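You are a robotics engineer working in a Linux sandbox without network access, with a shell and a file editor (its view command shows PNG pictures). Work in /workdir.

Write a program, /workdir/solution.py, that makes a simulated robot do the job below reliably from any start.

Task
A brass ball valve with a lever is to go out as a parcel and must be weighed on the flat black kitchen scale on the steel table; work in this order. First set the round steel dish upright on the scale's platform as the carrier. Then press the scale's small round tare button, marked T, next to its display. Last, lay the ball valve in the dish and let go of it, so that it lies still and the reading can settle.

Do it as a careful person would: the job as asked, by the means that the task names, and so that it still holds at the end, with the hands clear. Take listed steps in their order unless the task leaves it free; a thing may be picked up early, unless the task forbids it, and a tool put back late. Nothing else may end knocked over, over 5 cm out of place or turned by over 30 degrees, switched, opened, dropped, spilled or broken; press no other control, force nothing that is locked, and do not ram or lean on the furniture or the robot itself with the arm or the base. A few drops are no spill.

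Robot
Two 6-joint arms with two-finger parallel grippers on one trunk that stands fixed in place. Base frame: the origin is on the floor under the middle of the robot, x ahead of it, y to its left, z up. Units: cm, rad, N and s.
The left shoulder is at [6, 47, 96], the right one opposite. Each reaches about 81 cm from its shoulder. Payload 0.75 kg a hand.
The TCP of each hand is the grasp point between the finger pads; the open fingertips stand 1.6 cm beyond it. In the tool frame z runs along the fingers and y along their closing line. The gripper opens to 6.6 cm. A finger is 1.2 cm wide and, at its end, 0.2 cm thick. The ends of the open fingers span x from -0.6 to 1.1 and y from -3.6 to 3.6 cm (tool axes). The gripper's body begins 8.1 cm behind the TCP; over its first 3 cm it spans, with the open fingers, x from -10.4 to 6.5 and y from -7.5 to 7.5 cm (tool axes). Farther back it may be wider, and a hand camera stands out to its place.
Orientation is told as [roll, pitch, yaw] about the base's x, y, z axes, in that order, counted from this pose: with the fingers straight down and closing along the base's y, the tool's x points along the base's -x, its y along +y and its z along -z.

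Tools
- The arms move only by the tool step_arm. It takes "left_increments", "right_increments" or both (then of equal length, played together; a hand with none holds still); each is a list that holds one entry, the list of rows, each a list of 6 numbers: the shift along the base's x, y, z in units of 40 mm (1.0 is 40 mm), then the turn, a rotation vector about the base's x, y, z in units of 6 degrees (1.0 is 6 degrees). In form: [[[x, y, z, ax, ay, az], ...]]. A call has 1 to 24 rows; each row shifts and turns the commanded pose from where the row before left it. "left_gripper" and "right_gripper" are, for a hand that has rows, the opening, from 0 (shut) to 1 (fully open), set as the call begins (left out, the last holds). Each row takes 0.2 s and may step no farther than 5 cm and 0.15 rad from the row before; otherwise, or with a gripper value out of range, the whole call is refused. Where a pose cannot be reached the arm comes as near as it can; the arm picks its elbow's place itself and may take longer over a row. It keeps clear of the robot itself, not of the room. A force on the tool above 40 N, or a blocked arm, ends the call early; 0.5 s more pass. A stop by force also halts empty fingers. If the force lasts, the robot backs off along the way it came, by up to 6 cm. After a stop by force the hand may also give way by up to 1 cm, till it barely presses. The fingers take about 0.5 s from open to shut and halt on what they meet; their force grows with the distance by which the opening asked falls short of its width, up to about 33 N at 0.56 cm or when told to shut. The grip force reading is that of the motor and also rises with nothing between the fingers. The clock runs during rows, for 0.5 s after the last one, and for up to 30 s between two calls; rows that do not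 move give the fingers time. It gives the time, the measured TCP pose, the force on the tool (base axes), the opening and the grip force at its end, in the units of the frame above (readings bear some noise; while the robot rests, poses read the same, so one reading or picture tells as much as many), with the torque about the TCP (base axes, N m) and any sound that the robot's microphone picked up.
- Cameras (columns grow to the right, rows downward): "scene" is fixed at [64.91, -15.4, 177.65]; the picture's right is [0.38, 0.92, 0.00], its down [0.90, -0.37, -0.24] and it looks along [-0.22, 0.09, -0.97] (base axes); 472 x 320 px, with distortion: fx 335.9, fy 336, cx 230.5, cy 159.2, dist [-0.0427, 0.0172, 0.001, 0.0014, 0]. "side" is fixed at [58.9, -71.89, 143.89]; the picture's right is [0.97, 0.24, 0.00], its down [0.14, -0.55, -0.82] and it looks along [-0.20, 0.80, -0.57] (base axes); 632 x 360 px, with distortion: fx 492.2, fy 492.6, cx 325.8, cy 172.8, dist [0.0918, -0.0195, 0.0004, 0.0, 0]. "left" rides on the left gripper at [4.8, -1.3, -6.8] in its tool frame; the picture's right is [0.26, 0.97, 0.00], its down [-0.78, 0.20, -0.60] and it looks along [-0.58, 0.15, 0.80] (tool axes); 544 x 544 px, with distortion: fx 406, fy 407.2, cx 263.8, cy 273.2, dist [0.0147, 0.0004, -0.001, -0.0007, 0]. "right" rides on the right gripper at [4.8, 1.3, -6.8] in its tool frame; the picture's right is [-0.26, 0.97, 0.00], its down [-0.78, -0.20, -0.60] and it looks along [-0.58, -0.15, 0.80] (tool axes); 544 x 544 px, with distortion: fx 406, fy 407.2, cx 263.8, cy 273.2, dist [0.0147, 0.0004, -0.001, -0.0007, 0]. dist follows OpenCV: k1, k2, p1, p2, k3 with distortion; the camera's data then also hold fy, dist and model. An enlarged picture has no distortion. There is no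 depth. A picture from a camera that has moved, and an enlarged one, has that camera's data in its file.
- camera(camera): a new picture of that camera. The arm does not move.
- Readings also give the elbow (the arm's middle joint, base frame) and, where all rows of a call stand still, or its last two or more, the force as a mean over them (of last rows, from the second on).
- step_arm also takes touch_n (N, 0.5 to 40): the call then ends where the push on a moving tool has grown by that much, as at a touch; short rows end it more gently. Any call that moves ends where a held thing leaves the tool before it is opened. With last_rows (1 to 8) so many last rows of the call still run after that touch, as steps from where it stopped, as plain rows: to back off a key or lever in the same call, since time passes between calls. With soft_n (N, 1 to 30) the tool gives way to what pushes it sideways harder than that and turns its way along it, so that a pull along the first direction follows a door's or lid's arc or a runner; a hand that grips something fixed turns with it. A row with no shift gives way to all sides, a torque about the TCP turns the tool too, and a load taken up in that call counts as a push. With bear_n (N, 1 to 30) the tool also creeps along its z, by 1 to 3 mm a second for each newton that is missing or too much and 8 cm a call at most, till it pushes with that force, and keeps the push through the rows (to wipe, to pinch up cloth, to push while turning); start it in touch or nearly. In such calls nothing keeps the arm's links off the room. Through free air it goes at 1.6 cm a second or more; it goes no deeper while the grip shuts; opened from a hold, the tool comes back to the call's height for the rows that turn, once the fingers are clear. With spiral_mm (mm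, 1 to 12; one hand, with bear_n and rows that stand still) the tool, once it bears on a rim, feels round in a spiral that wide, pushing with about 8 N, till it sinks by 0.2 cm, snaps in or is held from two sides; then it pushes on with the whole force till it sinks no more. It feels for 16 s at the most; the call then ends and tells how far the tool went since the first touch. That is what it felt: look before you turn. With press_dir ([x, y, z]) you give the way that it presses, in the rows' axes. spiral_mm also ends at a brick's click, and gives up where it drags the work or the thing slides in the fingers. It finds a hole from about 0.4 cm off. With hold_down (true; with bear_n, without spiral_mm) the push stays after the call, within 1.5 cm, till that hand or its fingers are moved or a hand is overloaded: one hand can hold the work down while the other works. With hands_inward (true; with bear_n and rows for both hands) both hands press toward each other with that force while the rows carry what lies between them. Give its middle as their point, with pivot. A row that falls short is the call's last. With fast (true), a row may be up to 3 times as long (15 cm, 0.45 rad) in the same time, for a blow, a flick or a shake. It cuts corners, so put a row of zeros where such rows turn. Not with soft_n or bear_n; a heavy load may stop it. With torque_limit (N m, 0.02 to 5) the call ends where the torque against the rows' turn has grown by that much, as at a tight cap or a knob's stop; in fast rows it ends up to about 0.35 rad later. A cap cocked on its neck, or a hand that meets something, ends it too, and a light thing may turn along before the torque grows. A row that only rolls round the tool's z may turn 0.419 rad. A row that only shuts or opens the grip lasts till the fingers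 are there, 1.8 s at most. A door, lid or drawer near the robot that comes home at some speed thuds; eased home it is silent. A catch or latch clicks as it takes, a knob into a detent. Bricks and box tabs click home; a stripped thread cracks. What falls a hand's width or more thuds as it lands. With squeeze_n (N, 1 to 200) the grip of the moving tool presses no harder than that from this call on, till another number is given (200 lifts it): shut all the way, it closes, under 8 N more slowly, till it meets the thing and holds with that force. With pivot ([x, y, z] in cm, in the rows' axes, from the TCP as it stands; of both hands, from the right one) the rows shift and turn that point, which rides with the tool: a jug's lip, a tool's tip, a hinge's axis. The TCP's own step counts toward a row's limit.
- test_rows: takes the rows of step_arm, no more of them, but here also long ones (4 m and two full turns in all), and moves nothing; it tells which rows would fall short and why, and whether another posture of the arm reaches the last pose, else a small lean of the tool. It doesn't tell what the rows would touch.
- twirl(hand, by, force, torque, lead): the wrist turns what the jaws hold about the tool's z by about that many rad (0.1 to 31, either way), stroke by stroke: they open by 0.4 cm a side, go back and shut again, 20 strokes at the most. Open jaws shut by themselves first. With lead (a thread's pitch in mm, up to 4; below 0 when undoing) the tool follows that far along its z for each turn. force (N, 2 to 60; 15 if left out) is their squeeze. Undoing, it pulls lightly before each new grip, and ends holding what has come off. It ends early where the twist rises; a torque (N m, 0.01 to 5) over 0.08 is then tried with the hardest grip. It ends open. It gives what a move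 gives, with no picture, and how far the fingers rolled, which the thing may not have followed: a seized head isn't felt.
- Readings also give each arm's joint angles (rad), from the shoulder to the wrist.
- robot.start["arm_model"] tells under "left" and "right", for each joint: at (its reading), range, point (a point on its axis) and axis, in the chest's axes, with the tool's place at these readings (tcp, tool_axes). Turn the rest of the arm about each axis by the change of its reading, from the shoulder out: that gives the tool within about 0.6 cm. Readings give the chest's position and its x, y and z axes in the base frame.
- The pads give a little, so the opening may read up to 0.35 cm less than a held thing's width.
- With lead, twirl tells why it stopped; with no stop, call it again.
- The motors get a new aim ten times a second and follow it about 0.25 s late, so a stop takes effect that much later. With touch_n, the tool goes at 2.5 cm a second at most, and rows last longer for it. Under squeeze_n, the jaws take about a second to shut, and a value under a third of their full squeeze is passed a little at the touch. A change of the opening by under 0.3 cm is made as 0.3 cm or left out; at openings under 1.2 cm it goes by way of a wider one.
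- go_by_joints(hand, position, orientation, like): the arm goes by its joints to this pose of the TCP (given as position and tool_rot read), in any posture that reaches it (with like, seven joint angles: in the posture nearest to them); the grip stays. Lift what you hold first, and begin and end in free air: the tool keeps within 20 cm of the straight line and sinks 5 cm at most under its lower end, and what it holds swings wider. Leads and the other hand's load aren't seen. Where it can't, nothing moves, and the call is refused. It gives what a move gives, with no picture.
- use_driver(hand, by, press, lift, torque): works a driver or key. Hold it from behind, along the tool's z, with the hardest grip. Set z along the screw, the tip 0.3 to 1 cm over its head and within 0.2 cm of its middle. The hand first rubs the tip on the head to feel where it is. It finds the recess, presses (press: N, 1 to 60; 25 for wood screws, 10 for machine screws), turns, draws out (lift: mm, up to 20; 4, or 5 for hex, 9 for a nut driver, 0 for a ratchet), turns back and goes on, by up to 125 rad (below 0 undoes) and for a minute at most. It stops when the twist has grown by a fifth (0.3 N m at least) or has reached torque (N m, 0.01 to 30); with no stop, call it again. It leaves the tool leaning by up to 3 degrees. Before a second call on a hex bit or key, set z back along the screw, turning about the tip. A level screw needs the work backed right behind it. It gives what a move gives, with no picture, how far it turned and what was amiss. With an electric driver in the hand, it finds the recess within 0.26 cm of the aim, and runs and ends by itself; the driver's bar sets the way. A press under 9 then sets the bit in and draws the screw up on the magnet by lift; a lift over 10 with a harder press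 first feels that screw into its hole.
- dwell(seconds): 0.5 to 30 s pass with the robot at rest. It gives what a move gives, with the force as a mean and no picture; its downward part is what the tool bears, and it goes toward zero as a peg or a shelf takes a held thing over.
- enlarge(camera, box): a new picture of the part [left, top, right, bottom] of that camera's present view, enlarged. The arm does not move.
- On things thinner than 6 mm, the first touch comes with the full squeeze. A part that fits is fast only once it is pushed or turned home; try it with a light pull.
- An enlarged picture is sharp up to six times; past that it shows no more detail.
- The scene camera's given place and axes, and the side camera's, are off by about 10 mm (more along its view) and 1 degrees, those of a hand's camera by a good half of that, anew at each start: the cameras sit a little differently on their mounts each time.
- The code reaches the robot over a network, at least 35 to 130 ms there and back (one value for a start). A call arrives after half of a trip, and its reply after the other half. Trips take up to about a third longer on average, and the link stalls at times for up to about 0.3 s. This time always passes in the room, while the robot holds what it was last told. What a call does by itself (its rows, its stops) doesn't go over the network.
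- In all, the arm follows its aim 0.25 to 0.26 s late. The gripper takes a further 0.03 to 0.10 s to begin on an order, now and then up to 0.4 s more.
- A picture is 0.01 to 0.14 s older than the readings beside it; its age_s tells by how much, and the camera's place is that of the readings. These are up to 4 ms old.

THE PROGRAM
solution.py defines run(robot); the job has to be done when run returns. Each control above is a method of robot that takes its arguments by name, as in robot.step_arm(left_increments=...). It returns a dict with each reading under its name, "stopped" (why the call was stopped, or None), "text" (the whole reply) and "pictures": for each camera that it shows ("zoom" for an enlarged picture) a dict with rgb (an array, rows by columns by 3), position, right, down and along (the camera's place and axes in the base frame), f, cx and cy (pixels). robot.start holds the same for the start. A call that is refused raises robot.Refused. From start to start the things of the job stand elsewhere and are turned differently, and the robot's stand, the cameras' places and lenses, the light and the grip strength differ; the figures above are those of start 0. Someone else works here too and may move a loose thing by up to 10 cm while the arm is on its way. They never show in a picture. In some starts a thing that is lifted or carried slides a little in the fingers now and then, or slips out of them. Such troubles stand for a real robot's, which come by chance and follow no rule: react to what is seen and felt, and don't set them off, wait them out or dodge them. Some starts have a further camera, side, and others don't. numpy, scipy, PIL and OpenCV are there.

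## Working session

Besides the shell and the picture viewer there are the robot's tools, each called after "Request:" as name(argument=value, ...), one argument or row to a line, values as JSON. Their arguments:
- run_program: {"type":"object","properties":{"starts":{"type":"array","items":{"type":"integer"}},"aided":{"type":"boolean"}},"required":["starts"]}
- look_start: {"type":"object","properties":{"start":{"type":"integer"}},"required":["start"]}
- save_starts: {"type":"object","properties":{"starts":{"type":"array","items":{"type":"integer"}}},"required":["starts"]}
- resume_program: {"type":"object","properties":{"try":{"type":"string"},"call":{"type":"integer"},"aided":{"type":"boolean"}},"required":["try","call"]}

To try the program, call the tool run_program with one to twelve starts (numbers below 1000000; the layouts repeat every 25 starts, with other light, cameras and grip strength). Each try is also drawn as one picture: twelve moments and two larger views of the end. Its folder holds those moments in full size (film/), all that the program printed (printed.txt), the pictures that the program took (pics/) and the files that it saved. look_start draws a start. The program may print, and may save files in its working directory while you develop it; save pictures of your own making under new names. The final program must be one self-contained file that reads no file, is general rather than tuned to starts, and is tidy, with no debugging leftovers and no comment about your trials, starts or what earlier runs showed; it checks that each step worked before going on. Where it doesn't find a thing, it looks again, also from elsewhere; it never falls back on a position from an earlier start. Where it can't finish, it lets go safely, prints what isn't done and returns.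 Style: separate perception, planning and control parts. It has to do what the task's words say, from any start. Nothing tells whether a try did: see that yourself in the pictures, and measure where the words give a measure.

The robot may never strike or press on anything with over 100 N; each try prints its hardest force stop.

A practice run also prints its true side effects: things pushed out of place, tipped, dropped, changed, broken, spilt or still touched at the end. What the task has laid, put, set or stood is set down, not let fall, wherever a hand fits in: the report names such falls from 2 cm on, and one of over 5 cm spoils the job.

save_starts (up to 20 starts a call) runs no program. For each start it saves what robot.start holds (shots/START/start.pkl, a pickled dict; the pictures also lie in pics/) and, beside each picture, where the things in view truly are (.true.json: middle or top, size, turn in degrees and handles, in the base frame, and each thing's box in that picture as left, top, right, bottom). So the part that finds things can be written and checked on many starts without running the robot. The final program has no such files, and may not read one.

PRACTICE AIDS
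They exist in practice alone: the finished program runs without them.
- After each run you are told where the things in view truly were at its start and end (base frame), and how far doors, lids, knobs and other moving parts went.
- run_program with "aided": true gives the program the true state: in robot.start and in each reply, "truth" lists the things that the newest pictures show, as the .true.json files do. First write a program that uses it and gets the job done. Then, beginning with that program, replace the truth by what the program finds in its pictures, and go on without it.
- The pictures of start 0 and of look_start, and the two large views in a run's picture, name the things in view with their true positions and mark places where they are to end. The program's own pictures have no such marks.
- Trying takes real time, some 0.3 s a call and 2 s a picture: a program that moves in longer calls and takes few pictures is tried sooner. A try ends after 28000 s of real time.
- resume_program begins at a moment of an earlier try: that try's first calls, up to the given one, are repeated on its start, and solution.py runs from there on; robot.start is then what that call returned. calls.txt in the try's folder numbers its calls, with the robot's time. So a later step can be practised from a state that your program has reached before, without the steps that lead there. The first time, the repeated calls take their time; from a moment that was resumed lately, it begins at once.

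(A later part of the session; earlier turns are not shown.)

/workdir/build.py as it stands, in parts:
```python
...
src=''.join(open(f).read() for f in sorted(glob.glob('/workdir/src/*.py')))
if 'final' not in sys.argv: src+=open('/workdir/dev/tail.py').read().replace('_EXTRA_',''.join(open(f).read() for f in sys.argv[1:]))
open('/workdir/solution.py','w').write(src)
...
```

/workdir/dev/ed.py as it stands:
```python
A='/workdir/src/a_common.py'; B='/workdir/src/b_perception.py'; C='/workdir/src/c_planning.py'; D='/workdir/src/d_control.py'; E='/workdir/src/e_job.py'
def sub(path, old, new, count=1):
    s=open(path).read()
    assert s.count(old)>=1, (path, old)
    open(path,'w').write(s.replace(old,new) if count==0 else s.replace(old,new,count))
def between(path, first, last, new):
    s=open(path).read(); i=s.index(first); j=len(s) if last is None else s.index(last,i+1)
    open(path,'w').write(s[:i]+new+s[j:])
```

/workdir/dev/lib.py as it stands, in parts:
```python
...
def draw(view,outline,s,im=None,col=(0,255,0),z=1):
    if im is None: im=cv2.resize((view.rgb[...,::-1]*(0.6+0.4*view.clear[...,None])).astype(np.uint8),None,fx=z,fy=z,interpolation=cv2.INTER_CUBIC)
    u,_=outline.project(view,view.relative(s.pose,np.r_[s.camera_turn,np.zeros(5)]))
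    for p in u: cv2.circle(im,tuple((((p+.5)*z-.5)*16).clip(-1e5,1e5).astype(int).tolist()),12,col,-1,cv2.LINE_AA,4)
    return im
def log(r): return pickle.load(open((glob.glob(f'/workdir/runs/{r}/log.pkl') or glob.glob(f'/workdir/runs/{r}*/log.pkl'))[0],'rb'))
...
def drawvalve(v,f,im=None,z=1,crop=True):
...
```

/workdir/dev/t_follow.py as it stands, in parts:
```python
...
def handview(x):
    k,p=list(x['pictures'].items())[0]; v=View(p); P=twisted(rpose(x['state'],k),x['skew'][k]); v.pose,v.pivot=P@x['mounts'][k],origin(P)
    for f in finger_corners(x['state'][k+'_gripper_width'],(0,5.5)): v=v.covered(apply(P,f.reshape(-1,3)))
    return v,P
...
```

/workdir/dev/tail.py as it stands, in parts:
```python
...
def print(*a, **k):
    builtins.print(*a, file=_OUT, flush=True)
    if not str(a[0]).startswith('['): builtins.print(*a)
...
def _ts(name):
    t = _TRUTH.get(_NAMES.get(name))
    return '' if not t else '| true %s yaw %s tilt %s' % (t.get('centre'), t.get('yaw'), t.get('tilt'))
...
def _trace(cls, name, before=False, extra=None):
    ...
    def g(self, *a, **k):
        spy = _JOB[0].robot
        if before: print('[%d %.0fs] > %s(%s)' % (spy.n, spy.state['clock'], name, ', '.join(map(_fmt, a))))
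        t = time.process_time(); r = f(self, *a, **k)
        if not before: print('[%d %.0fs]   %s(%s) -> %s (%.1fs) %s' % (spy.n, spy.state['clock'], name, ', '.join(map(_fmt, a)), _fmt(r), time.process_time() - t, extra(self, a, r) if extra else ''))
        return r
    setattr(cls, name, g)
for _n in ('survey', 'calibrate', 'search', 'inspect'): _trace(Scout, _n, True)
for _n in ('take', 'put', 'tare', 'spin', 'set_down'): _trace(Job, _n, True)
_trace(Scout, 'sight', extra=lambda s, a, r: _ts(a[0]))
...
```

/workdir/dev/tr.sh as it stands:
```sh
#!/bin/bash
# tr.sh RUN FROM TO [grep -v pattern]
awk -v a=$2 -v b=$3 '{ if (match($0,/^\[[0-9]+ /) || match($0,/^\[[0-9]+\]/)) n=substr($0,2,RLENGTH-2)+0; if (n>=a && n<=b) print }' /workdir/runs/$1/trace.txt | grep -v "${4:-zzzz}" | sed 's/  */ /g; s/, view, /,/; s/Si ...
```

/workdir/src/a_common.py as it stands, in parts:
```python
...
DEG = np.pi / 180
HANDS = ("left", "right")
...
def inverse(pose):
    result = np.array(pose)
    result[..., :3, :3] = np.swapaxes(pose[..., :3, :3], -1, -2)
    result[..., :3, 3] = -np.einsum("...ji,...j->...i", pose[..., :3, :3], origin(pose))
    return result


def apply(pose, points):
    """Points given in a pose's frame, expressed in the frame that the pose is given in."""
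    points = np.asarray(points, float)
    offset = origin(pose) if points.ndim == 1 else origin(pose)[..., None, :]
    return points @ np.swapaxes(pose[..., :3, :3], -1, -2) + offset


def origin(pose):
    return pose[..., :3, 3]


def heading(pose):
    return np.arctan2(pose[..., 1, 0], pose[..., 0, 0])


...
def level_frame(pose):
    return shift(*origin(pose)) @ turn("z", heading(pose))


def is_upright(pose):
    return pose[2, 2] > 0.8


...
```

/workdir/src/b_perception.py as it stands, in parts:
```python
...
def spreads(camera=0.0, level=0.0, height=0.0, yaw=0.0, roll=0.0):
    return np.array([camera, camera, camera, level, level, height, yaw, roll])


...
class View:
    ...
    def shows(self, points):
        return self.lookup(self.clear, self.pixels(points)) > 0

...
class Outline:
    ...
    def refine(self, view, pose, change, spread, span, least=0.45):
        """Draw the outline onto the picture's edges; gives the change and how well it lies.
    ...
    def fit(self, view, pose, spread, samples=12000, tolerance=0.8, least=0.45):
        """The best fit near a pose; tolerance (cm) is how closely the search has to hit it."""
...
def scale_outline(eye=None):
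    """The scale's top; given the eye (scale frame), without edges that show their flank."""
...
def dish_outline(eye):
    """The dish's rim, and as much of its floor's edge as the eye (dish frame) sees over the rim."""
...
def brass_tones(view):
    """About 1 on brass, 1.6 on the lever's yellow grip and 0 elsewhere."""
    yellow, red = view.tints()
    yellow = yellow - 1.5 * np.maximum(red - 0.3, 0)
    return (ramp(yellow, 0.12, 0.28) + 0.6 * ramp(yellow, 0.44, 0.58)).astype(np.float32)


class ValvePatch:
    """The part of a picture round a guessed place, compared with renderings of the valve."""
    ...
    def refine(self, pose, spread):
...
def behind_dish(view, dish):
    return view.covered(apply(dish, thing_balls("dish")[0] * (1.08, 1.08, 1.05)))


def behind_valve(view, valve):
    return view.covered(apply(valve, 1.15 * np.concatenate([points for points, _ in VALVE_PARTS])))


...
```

```bash
cd /workdir && python - <<'EOF'
exec(open('/workdir/dev/ed.py').read())
T='/workdir/dev/tail.py'
sub(T,"        t = time.process_time(); r = f(self, *a, **k)\n","""        t = time.process_time()
        try: r = f(self, *a, **k)
        except Setback:
            if not before: print('[%d %.0fs]   %s(%s) RAISED %s' % (spy.n, spy.state['clock'], name, ', '.join(map(_fmt, a)), _ts(a[0]) if a and isinstance(a[0], str) else ''))
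            raise
""")
EOF
cat > dev/t_fv.py <<'E'
exec(open('/workdir/dev/t_follow.py').read().split("def cases")[0])
def near(pat,name,reach,loaded=False):
    for r in sorted(glob.glob('/workdir/runs/'+pat)):
        r=r.split('/')[-1]; T={}
        for nm,x in log(r):
            for t in x.get('truth',[]): T[t['name']]=t
            if nm=='camera' and x['args']['camera'] in HANDS and x['world'][name] is not None and x['args']['camera'] in x['mounts'] and bool(x.get('load'))==loaded:
                v,P=handview(x)
                if np.linalg.norm(origin(P)-origin(x['world'][name]))<reach: yield r,x,v,P,dict(T)
if __name__=='__main__':
    ims=[];lab=[];seen=set()
    for r,x,v,P,T in near(sys.argv[1],'valve',9.5):
        last=x['world']['valve']; free=spreads(0.3*DEG,.8,.4,10*DEG,0 if is_upright(last) else 10*DEG)
        f=ValvePatch(v,brass_tones(v),origin(last)).refine(last,free); t=T['ball valve']
        print(r,x['n'],'score %.2f'%f.score,'moved',origin(f.pose)-origin(last),'%.0f'%((heading(f.pose)-heading(last))/DEG),'true-last',np.array(t['centre'][:2])-origin(last)[:2])
        k=(r,tuple(np.round(origin(last)/4)))
        if f.score<0.78 and k not in seen:
            seen.add(k); ims.append(drawvalve(v,f,crop=False)); ims.append(np.dstack([(brass_tones(v)*150).astype(np.uint8)]*3)); lab+=['%s %d'%(r,x['n'])]*2
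    if ims: cv2.imwrite('/workdir/v/p.png',np.vstack([np.hstack([cv2.resize(i,(330,330)) for i in ims[k::2][:4]]) for k in (0,1)])); print(lab[::2])
E
python dev/t_fv.py '010*'
```

```text
010_start13 121 score 0.91 moved [ 0.13  0.24 -0.06] 2 true-last [-0.85  1.37]
010_start13 131 score 0.93 moved [ 0.44 -0.5   0.16] -2 true-last [-0.01  0.88]
010_start13 133 score 0.93 moved [-0.06 -0.09 -0.12] -1 true-last [-0.46  1.38]
010_start13 147 score 0.94 moved [-0.17 -0.89 -0.17] -3 true-last [-0.84  0.87]
010_start13 149 score 0.93 moved [-0.01 -0.04 -0.05] -2 true-last [-0.68  1.76]
010_start13 174 score 0.94 moved [-0.33 -0.56  0.17] -1 true-last [0.5  0.97]
010_start13 176 score 0.94 moved [-0.04  0.11  0.03] -0 true-last [0.83 1.54]
010_start23 81 score 0.89 moved [ 0.16  0.05 -0.1 ] -0 true-last [-0.94 -0.74]
010_start23 83 score 0.88 moved [-0.85 -1.2   0.46] -4 true-last [-1.1  -0.79]
010_start23 106 score 0.76 moved [-0.09  0.16 -0.09] 2 true-last [-0.4  -0.69]
010_start23 112 score 0.77 moved [-0.08  0.2  -0.07] 1 true-last [-0.41 -0.65]
010_start23 114 score 0.97 moved [ 0.13  0.15 -0.1 ] 4 true-last [-0.33 -0.85]
010_start23 137 score 0.83 moved [-0.03  0.22 -0.04] 1 true-last [-0.31 -0.66]
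010_start23 139 score 0.97 moved [ 0.18  0.19 -0.12] 3 true-last [-0.29 -0.88]
010_start23 162 score 0.81 moved [-0.11  0.26 -0.01] 0 true-last [-0.34 -0.59]
010_start23 164 score 0.98 moved [ 0.19  0.12 -0.16] 2 true-last [-0.24 -0.85]
010_start23 187 score 0.74 moved [-0.03  0.4  -0.04] 0 true-last [-0.44 -0.46]
010_start23 193 score 0.79 moved [-0.18  0.22 -0.02] 1 true-last [-0.44 -0.6 ]
010_start23 195 score 0.98 moved [ 0.16  0.15 -0.1 ] 2 true-last [-0.26 -0.82]
010_start23 219 score 0.72 moved [-0.01  0.14 -0.07] -1 true-last [-0.29 -0.69]
010_start23 226 score 0.70 moved [-0.05  0.23 -0.06] -0 true-last [-0.34 -0.61]
010_start23 233 score 0.73 moved [ 0.02  0.29 -0.09] 1 true-last [-0.25 -0.56]
010_start7 100 score 0.95 moved [0.05 0.09 0.05] 2 true-last [ 0.79 -0.99]
010_start7 113 score 0.81 moved [-0.11  0.32  0.01] 5 true-last [ 0.57 -0.99]
010_start7 125 score 0.88 moved [-0.01 -0.04 -0.02] -1 true-last [ 0.81 -1.01]
010_start7 147 score 0.69 moved [ 0.01  0.26 -0.06] -1 true-last [0.11 0.21]
010_start7 153 score 0.67 moved [-0.03  0.18 -0.09] -1 true-last [0.1 0.1]
010_start7 159 score 0.69 moved [ 0.02  0.26 -0.04] -0 true-last [0.17 0.16]
010_start7 165 score 0.74 moved [ 0.03  0.34 -0.09] -0 true-last [0.12 0.26]
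010_start7 171 score 0.57 moved [-0.04  0.27 -0.08] -1 true-last [0.04 0.22]
010_start7 177 score 0.65 moved [-0.05  0.29 -0.05] 0 true-last [0.1 0.2]
010_start7 183 score 0.65 moved [ 0.06  0.22 -0.06] 0 true-last [0.2  0.17]
010_start7 189 score 0.68 moved [-0.01  0.27 -0.05] 0 true-last [0.13 0.15]
['010_start23 106', '010_start7 147']
```

View /workdir/v/p.png

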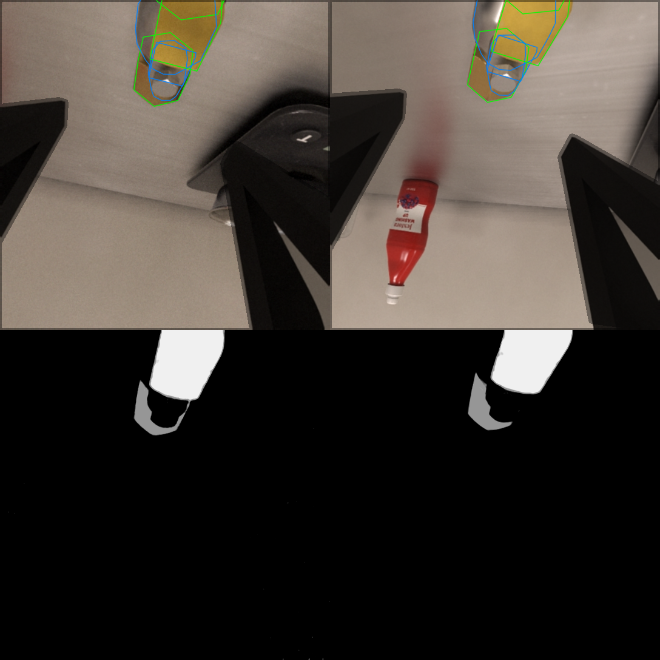

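```bash
cd /workdir && cat > dev/t_fd.py <<'E'
exec(open('/workdir/dev/t_fv.py').read().split("if __name__")[0])
ims=[]
for loaded in (False,True):
  for r,x,v,P,T in near(sys.argv[1],'dish',15,loaded):
    last=x['world']['dish']
    if loaded:
        if x['load']['name']!='valve': continue
        val=x['world']['valve']; v=behind_valve(v,P@inverse(x['load']['hold'])@inverse(level_frame(val))@val)
    elif np.linalg.norm(origin(P)-origin(last))>14.5: continue
    o=dish_outline(apply(inverse(last),origin(v.pose))); f=o.fit(v,last,spreads(0.3*DEG,.7,.25),6000,.3,least=.2); t=T['steel parts dish']
    print(r,x['n'],loaded,'score %.2f'%f.score,'seen %.2f'%v.shows(apply(last,o.points)).mean(),'moved',origin(f.pose)-origin(last),'true-last',np.array(t['centre'][:2])-origin(last)[:2])
    if f.score<.55 or loaded: ims.append(draw(v,o,f))
ims=[cv2.resize(i,(330,330)) for i in ims[:8]]; ims+=[ims[0]*0]*(-len(ims)%4)
cv2.imwrite('/workdir/v/p.png',np.vstack([np.hstack(ims[k:k+4]) for k in range(0,len(ims),4)]))
E
python dev/t_fd.py '010*'
```

```text
010_start13 21 False score 0.65 seen 0.43 moved [0.87 0.81 0.31] true-last [0.29 0.31]
010_start13 23 False score 0.76 seen 0.32 moved [-0.61 -0.47  0.31] true-last [-0.57 -0.5 ]
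010_start13 41 False score 0.89 seen 0.46 moved [ 0.54 -0.06  0.16] true-last [0.62 0.57]
010_start13 43 False score 0.15 seen 0.34 moved [-1.47  0.7   0.32] true-last [ 7.27 -4.77]
010_start13 52 False score 0.89 seen 0.56 moved [ 0.34 -0.18  0.01] true-last [0.47 0.53]
010_start13 54 False score 0.82 seen 0.39 moved [-0.01  0.03  0.02] true-last [0.13 0.71]
010_start13 77 False score 0.93 seen 0.44 moved [ 0.44 -0.19  0.22] true-last [0.59 0.5 ]
010_start13 79 False score 0.91 seen 0.33 moved [-0.05  0.02 -0.09] true-last [0.15 0.68]
010_start23 21 False score 0.84 seen 0.29 moved [ 0.46 -0.22  0.14] true-last [ 0.44 -0.32]
010_start23 23 False score 0.86 seen 0.25 moved [-0.11  0.01  0.09] true-last [-0.02 -0.1 ]
010_start23 44 False score 0.94 seen 0.32 moved [ 0.16 -0.3   0.32] true-last [ 0.17 -0.76]
010_start23 46 False score 0.91 seen 0.26 moved [-0.06 -0.05 -0.06] true-last [ 0.   -0.46]
010_start7 21 False score 0.86 seen 0.37 moved [-0.56 -1.55 -0.17] true-last [-0.26 -2.08]
010_start7 23 False score 0.31 seen 0.27 moved [-1.96 -0.75  0.26] true-last [ 0.2  -5.12]
010_start7 31 False score 0.83 seen 0.36 moved [-0.61 -0.28 -0.18] true-last [-0.1   0.04]
010_start7 33 False score 0.82 seen 0.27 moved [ 0.06  0.03 -0.1 ] true-last [0.51 0.32]
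010_start7 57 False score 0.78 seen 0.51 moved [ 0.12 -0.01  0.11] true-last [ 0.32 -0.08]
010_start7 59 False score 0.91 seen 0.36 moved [ 0.15 -0.09  0.13] true-last [ 0.2  -0.08]
010_start13 181 True score 0.96 seen 0.39 moved [-0.41  0.13  0.28] true-last [0.02 0.77]
010_start23 119 True score 0.00 seen 0.06 moved [0. 0. 0.] true-last [-0.22 -0.25]
010_start23 144 True score 0.00 seen 0.06 moved [0. 0. 0.] true-last [-0.22 -0.24]
010_start23 169 True score 0.00 seen 0.06 moved [0. 0. 0.] true-last [-0.24 -0.24]
010_start23 200 True score 0.00 seen 0.06 moved [0. 0. 0.] true-last [-0.24 -0.24]
```

View /workdir/v/p.png

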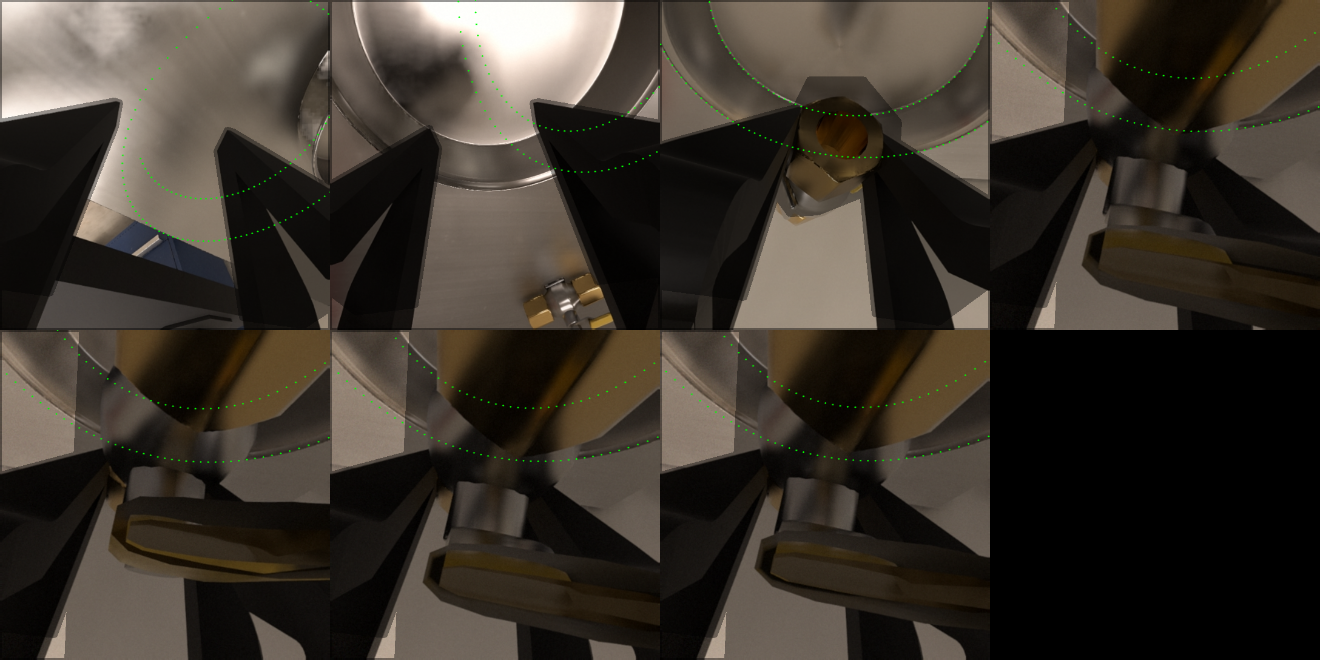

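```bash
cd /workdir && dev/tr.sh 010_start13 113 202 'sight(scale\|sight(dish\|survey\|29\. *-\?33\|inspect\|follow' | W=170 cut -c1-190; grep -n "heard" runs/010_start13/trace.txt
```

```text
[113] move(2..[ 59.91 -36.04 103.76] yaw -171 tilt 30, 3.00, inf) -> None right err [ 0.09 0.15 -0.08] F [-15.5, -2.3, -2.9] w 6.60
[114] note_bottle(1..view) -> None [ 78.8 -36.6 84.99] yaw 100| true [78.1, -36.0, 96.2] yaw -90.0 skew {'left': array([-0.97, 2.34, -0.58]), 'right': array([-1.86, -3.01, -1.29])}
[115] move(2..[ 66.01 -21.78 93.61] yaw -158 tilt 40, 3.00, inf) -> None right err [ 0.1 -0.12 -0.01] F [-20.7, -8.3, 0.2] w 6.60
[116] sight(valve,True) -> ([ 75.71 -18.34 86.95] yaw 80 cam [-0.64 -0.19 0.66] score 0.94) | true [75.3, -17.5, 87.2] yaw 83.0
[116] plan_handling(valve, False, right) -> Spin(right [-4.55 -0. -0.2 ] -> [-0.95 3.95 -0.2 ] lean 54 cost 7.6) 
[116] > spin(right, 7..[-1.33 4.86 1.1 ] yaw 112 tilt 54)
[117] opening right 0.0 w 0.00 
[118] move(2..[ 69.68 -25.77 92.79] yaw -168 tilt 54, 3.00, inf) -> None right err [ 0.01 0. -0.09] F [24.0, 8.4, -2.7] w 0.00
[120] move(1..[ 72.32 -25.84 89.99] yaw -168 tilt 54, 0.80, inf) -> None right err [-0.09 -0.01 -0.1 ] F [-23.4, -7.2, 0.6] w 0.00
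[122] move(1..[ 74.42 -25.27 87.79] yaw -166 tilt 54, 0.80, 0.45) -> None right err [-0.06 -0.02 -0. ] F [-27.5, -7.7, 1.5] w 0.00
[123] move(6..[ 71.28 -19.27 87.79] yaw -166 tilt 54, 0.45) -> None right err [-0.02 -0.1 0.07] F [-12.8, -8.8, 3.1] w 0.00
[124] move(2..[ 67.36 -20.27 92.53] yaw -166 tilt 54, 1.00) -> None right err [ 0.14 0.17 -0.06] F [21.9, 11.0, -4.7] w 0.00
[126] opening right 6.6 w 6.60 
[127] sight(valve,False) -> ([ 74.99 -16.31 86.72] yaw 40 score 0.95) | true [75.4, -15.1, 87.2] yaw 41.0
[127] plan_handling(valve, False) -> Transfer(right Grip(valve at [-3.3 0.06 0.54] lean 56 askew -10 open 6.6) to [59.88 6.62 89.85] yaw 50 final True cost 5.6) 
[128] move(2..[ 65.89 -19.65 93.58] yaw -156 tilt 40, 3.00, inf) -> None right err [-0.02 0.02 0. ] F [-20.1, -7.8, -0.4] w 6.60
[129] sight(valve,True) -> ([ 75.41 -15.98 86.87] yaw 38 cam [0.07 0.64 0.67] score 0.95) | true [75.4, -15.1, 87.2] yaw 41.0
[129] plan_handling(valve, False, right) -> Transfer(right Grip(valve at [-3.3 0.06 0.54] lean 56 askew -10 open 6.6) to [59.88 6.62 89.85] yaw 50 final True cost 6.4) 
[129] > take(right, Grip(valve at [-3.3 0.06 0.54] lean 56 askew -10 open 6.6))
[130] move(2..[ 69.14 -19.96 92.01] yaw -152 tilt 56, 3.00, inf) -> None right err [-0.01 0.11 -0.01] F [4.1, 1.1, 5.6] w 6.60
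[132] move(1..[ 71.5 -19.24 89.64] yaw -153 tilt 56, 0.80, inf) -> None right err [-0.18 -0.09 -0.04] F [-23.7, -7.4, 2.9] w 6.60
[134] move(1..[ 73.07 -18.43 87.45] yaw -155 tilt 56, 0.80, 0.45) -> None right err [ 0.06 0.03 -0.04] F [-26.3, -9.5, 2.4] w 6.60
[135] opening right 0.0 w 2.55 | true [75.5, -15.8, 87.2] yaw 27.0
[136] move(1..[ 73.07 -18.43 89.95] yaw -155 tilt 56, 0.70) -> None right err [ 0.06 -0.19 -0.21] F [7.1, 1.9, -11.1] w 2.55| true [75.6, -16.1, 89.6] yaw 26.0 tilt 1
[136] > put(right, Grip(valve at [-3.3 0.06 0.54] lean 56 askew -10 open 6.6), [59.88 6.62 89.85] yaw 50, True)
[ !! stopped at call 137 stopped in row 12 (right hand): the held thing left the tool; the commanded pose is now th stretch ['43.1', '57.1']
Setback: the right arm was held up: stopped in row 12 (right hand): the held thing left the tool; the commanded pose is now the measured one
[139] opening right 6.6 w 6.60 | true [64.2, -5.3, 86.6] yaw 28.0 tilt 105
[140] move(1..[61.09 -9.41 99.39] yaw -141 tilt 57, 1.00) -> None right err [ 0.04 -0.21 -1.44] F [20.1, 12.0, -3.1] w 6.60
[142] sight(valve,False) -> None | true [64.2, -5.3, 86.6] yaw 28.0 tilt 105
[143] sight(valve,False) -> ([64.31 -6.91 86.74] yaw -156 tilt 50 score 0.88) | true [64.2, -5.3, 86.6] yaw 28.0 tilt 105
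[143] plan_handling(valve, False) -> Transfer(right Grip(valve at [-2.6 0.06 0.54] lean 56 askew 10 open 6.6) to [42.44 -8.67 86.74] yaw -75 final False cost 8.5) 
[144] move(2..[ 56.51 -11.5 94.42] yaw -145 tilt 35, 3.00, inf) -> None right err [-0.15 0.07 -0.27] F [-16.7, -10.4, -0.7] w 6.60
[145] sight(valve,True) -> ([65.04 -6.17 86.78] yaw 28 tilt 78 cam [ 0.64 -0.2 0.13] score 0.90) | true [64.2, -5.3, 86.6] yaw 28.0 tilt 105
[145] plan_handling(valve, False, right) -> Transfer(right Grip(valve at [-3.23 0.05 0.58] lean 49 askew -10 open 6.6) to [42.44 -6.67 86.74] yaw -30 final False cost 1.8) 
[145] > take(right, Grip(valve at [-3.23 0.05 0.58] lean 49 askew -10 open 6.6))
[146] move(2..[58.58 -8.82 92.45] yaw -162 tilt 49, 3.00, inf) -> None right err [ 0.03 -0.04 0.06] F [3.0, 1.7, 6.6] w 6.60
[148] move(1..[60.29 -8.84 89.49] yaw -165 tilt 49, 0.80, inf) -> None right err [ 0.04 -0.02 0.02] F [-16.5, -13.9, 1.2] w 6.60
[150] move(1..[61.88 -8.34 87.15] yaw -166 tilt 49, 0.80, 0.45) -> None right err [-0.03 -0.09 -0.06] F [-18.5, -15.1, 1.8] w 6.60
[151] opening right 0.0 w 2.55 | true [65.0, -5.9, 86.8] yaw 16.0 tilt 119
[152] move(1..[61.88 -8.34 89.65] yaw -166 tilt 49, 0.70) -> None right err [ 0.06 -0.22 -0.21] F [0.7, -0.1, -11.2] w 2.55| true [65.0, -6.1, 89.1] yaw 16.0 tilt 119
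[152] > put(right, Grip(valve at [-3.23 0.05 0.58] lean 49 askew -10 open 6.6), [42.44 -6.67 86.74] yaw -30, False)
[153] move(2..[39.64 -5.05 89.82] yaw 150 tilt 49, 1.60, 0.70) -> None right err [-0.04 0.34 0.56] F [-8.1, -22.2, -1.8] w 2.55| true [43.2, -5.1, 90.4] yaw -27.0 tilt 118
[153] > set_down(right, Grip(valve at [-3.23 0.05 0.58] lean 49 askew -10 open 6.6), [39.64 -5.05 87.32] yaw 150 tilt 49)
[164] feel_down([39.64 -5.05 85.82] yaw 150 tilt 49, 0.60) -> True [39.78 -4.88 86.76] yaw 149 tilt 49 F [0.2, 6.8, 9.4] w 2.55
[166] opening right 6.6 w 6.55 | true [43.5, -5.6, 86.6] yaw -28.0 tilt 105
[167] move(1..[36.48 -2.94 91.99] yaw 149 tilt 49, 1.00) -> None right err [ 0.04 0. -0.09] F [0.5, -0.4, -8.4] w 6.55
[169] sight(valve,False) -> ([43.26 -6.17 86.75] yaw -24 score 0.74) | true [43.5, -5.6, 86.6] yaw -28.0 tilt 105
[169] plan_handling(valve, False) -> Transfer(left Grip(valve at [-3.09 0. 0.63] lean 35 askew 0 open 5.0) to [61.26 6.88 89.85] yaw -30 final True cost 1.4) 
[170] move(2..[38.48 0.39 96.47] yaw 125 tilt 20, 3.00, inf) -> None left err [ 0.01 0.12 -0.17] F [-11.8, 18.4, -2.0] w 6.60
[171] sight(valve,True) -> ([43. -6.57 86.69] yaw -28 tilt 77 cam [ 0.72 -0.07 0.8 ] score 0.91) | true [43.5, -5.6, 86.6] yaw -28.0 tilt 105
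[171] plan_handling(valve, False, left) -> Transfer(left Grip(valve at [-3.09 0. 0.63] lean 35 askew 0 open 5.0) to [61.26 6.88 89.85] yaw -30 final True cost 1.4) 
[171] > take(left, Grip(valve at [-3.09 0. 0.63] lean 35 askew 0 open 5.0))
[172] opening left 5.0 w 4.99 
[173] move(2..[37.73 -3.78 93.22] yaw 152 tilt 35, 3.00, inf) -> None left err [ 0.11 -0.07 0.16] F [-8.1, 16.0, 0.9] w 4.99
[175] move(1..[38.82 -5.05 90.14] yaw 152 tilt 35, 0.80, inf) -> None left err [ 0.05 -0.01 -0.19] F [-9.8, 19.6, 0.5] w 4.99
[177] move(1..[39.92 -5.55 87.52] yaw 151 tilt 35, 0.80, 0.45) -> None left err [-0.01 0.05 0.06] F [-9.1, 16.5, 1.9] w 4.99
[178] opening left 0.0 w 2.55 | true [43.5, -5.6, 86.9] yaw -27.0 tilt 120
[179] move(1..[39.92 -5.55 90.02] yaw 151 tilt 35, 0.70) -> None left err [-0.07 0.14 -0.05] F [-1.1, 2.0, -12.0] w 2.55| true [43.4, -5.4, 89.3] yaw -26.0 tilt 120
[179] > put(left, Grip(valve at [-3.09 0. 0.63] lean 35 askew 0 open 5.0), [61.26 6.88 89.85] yaw -30, True)
[180] move(2..[58.58 8.43 95.14] yaw 150 tilt 35, 1.60, 0.70) -> None left err [-0.16 -0.02 0.01] F [-22.6, 17.6, -5.8] w 2.55| true [61.6, 7.9, 94.5] yaw -29.0 tilt 121
[181] check_goal(left, Grip(valve at [-3.09 0. 0.63] lean 35 askew 0 open 5.0)) -> [-0.41 0.13 0. ] yaw 0 
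[181] > set_down(left, Grip(valve at [-3.09 0. 0.63] lean 35 askew 0 open 5.0), [58.17 8.56 90.49] yaw 150 tilt 35)
[194] feel_down([58.17 8.56 88.99] yaw 150 tilt 35, 0.60) -> True [58.28 8.5 90.71] yaw 149 tilt 36 F [4.8, -3.6, 6.3] w 2.55
[196] opening left 5.0 w 4.97 | true [61.7, 8.0, 89.8] yaw -31.0 tilt 105
[197] move(1..[55.89 10.12 96.57] yaw 148 tilt 36, 1.00) -> None left err [0.32 0.3 0.03] F [20.1, -15.4, -1.1] w 4.97
[199] opening left 6.6 w 6.55 
[200] sight(valve,False) -> ([61.32 7.11 89.87] yaw 148 score 0.84) | true [61.7, 8.0, 89.8] yaw -31.0 tilt 105
[202] display_is_zero() -> False 
Done: the valve lies in the dish on the tared scale.
calls 202 clock 374.7 stops 1
120:   !! heard 107 click
```

View /workdir/runs/010_start13/film.png

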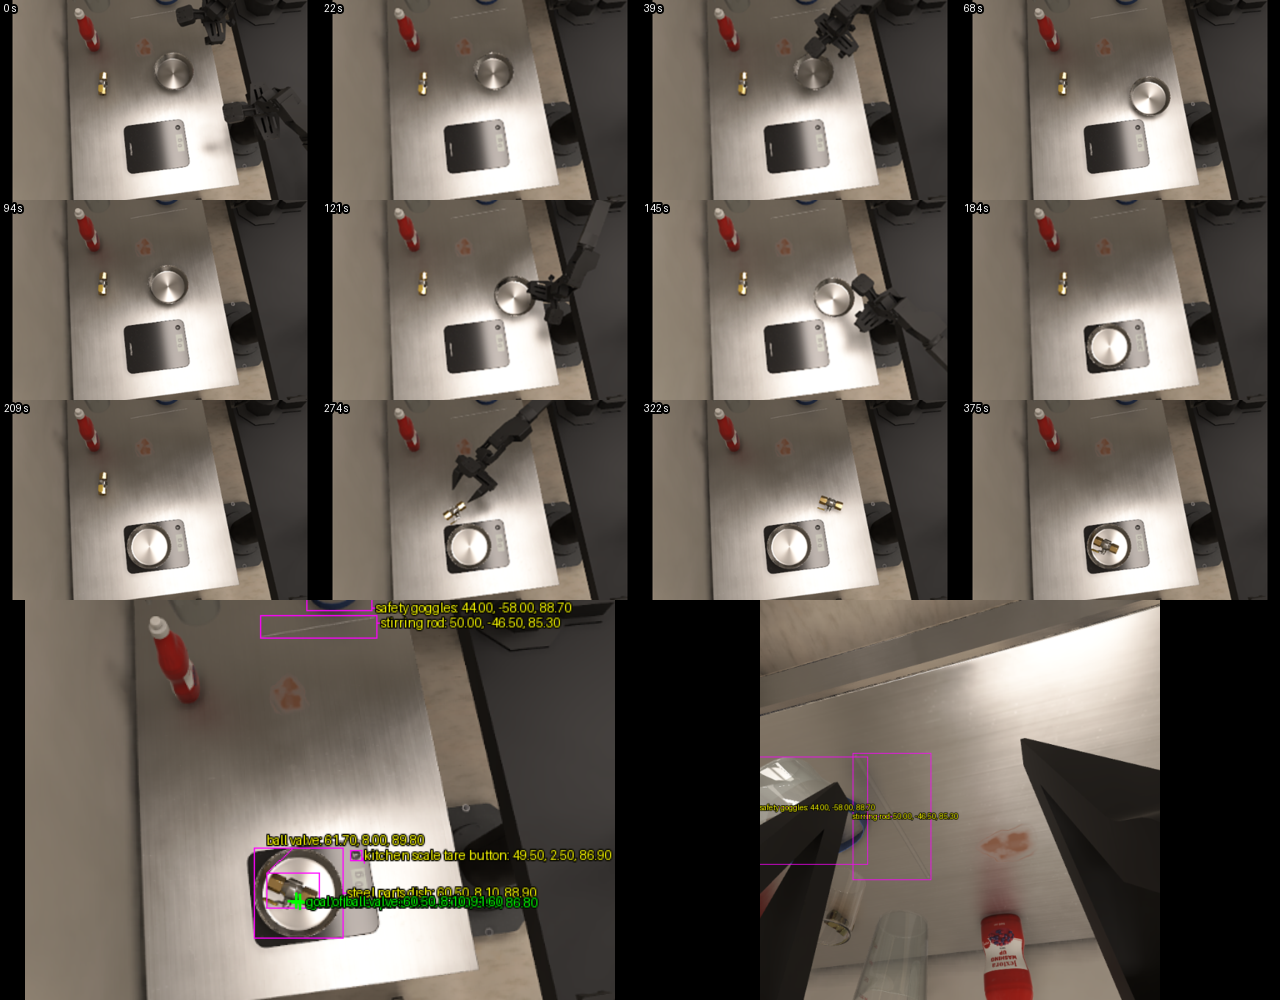

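```bash
cd /workdir && cat > /tmp/s3.py <<'E'
exec(open('/workdir/dev/t_fv.py').read().split("if __name__")[0])
ims=[]
for r,x,v,P,T in near('010*','scale',15,True):
    if x['load']['name']!='dish': continue
    last=x['world']['scale']; v=behind_dish(v,P@inverse(x['load']['hold']))
    o=scale_outline(apply(inverse(last),origin(v.pose))); f=o.fit(v,last,spreads(0.3*DEG,.7,.25,1*DEG),6000,.3,least=.1)
    print(r,x['n'],'score %.2f'%f.score,'seen %.2f'%v.shows(apply(last,o.points)).mean(),origin(f.pose)-origin(last)); ims.append(cv2.resize(draw(v,o,f),(330,330)))
cv2.imwrite('/workdir/v/p.png',np.hstack(ims))
E
python /tmp/s3.py
```

```text
010_start13 84 score 0.00 seen 0.04 [0. 0. 0.]
010_start23 51 score 0.95 seen 0.12 [-0.   -0.12 -0.03]
010_start7 64 score 0.00 seen 0.03 [0. 0. 0.]
```

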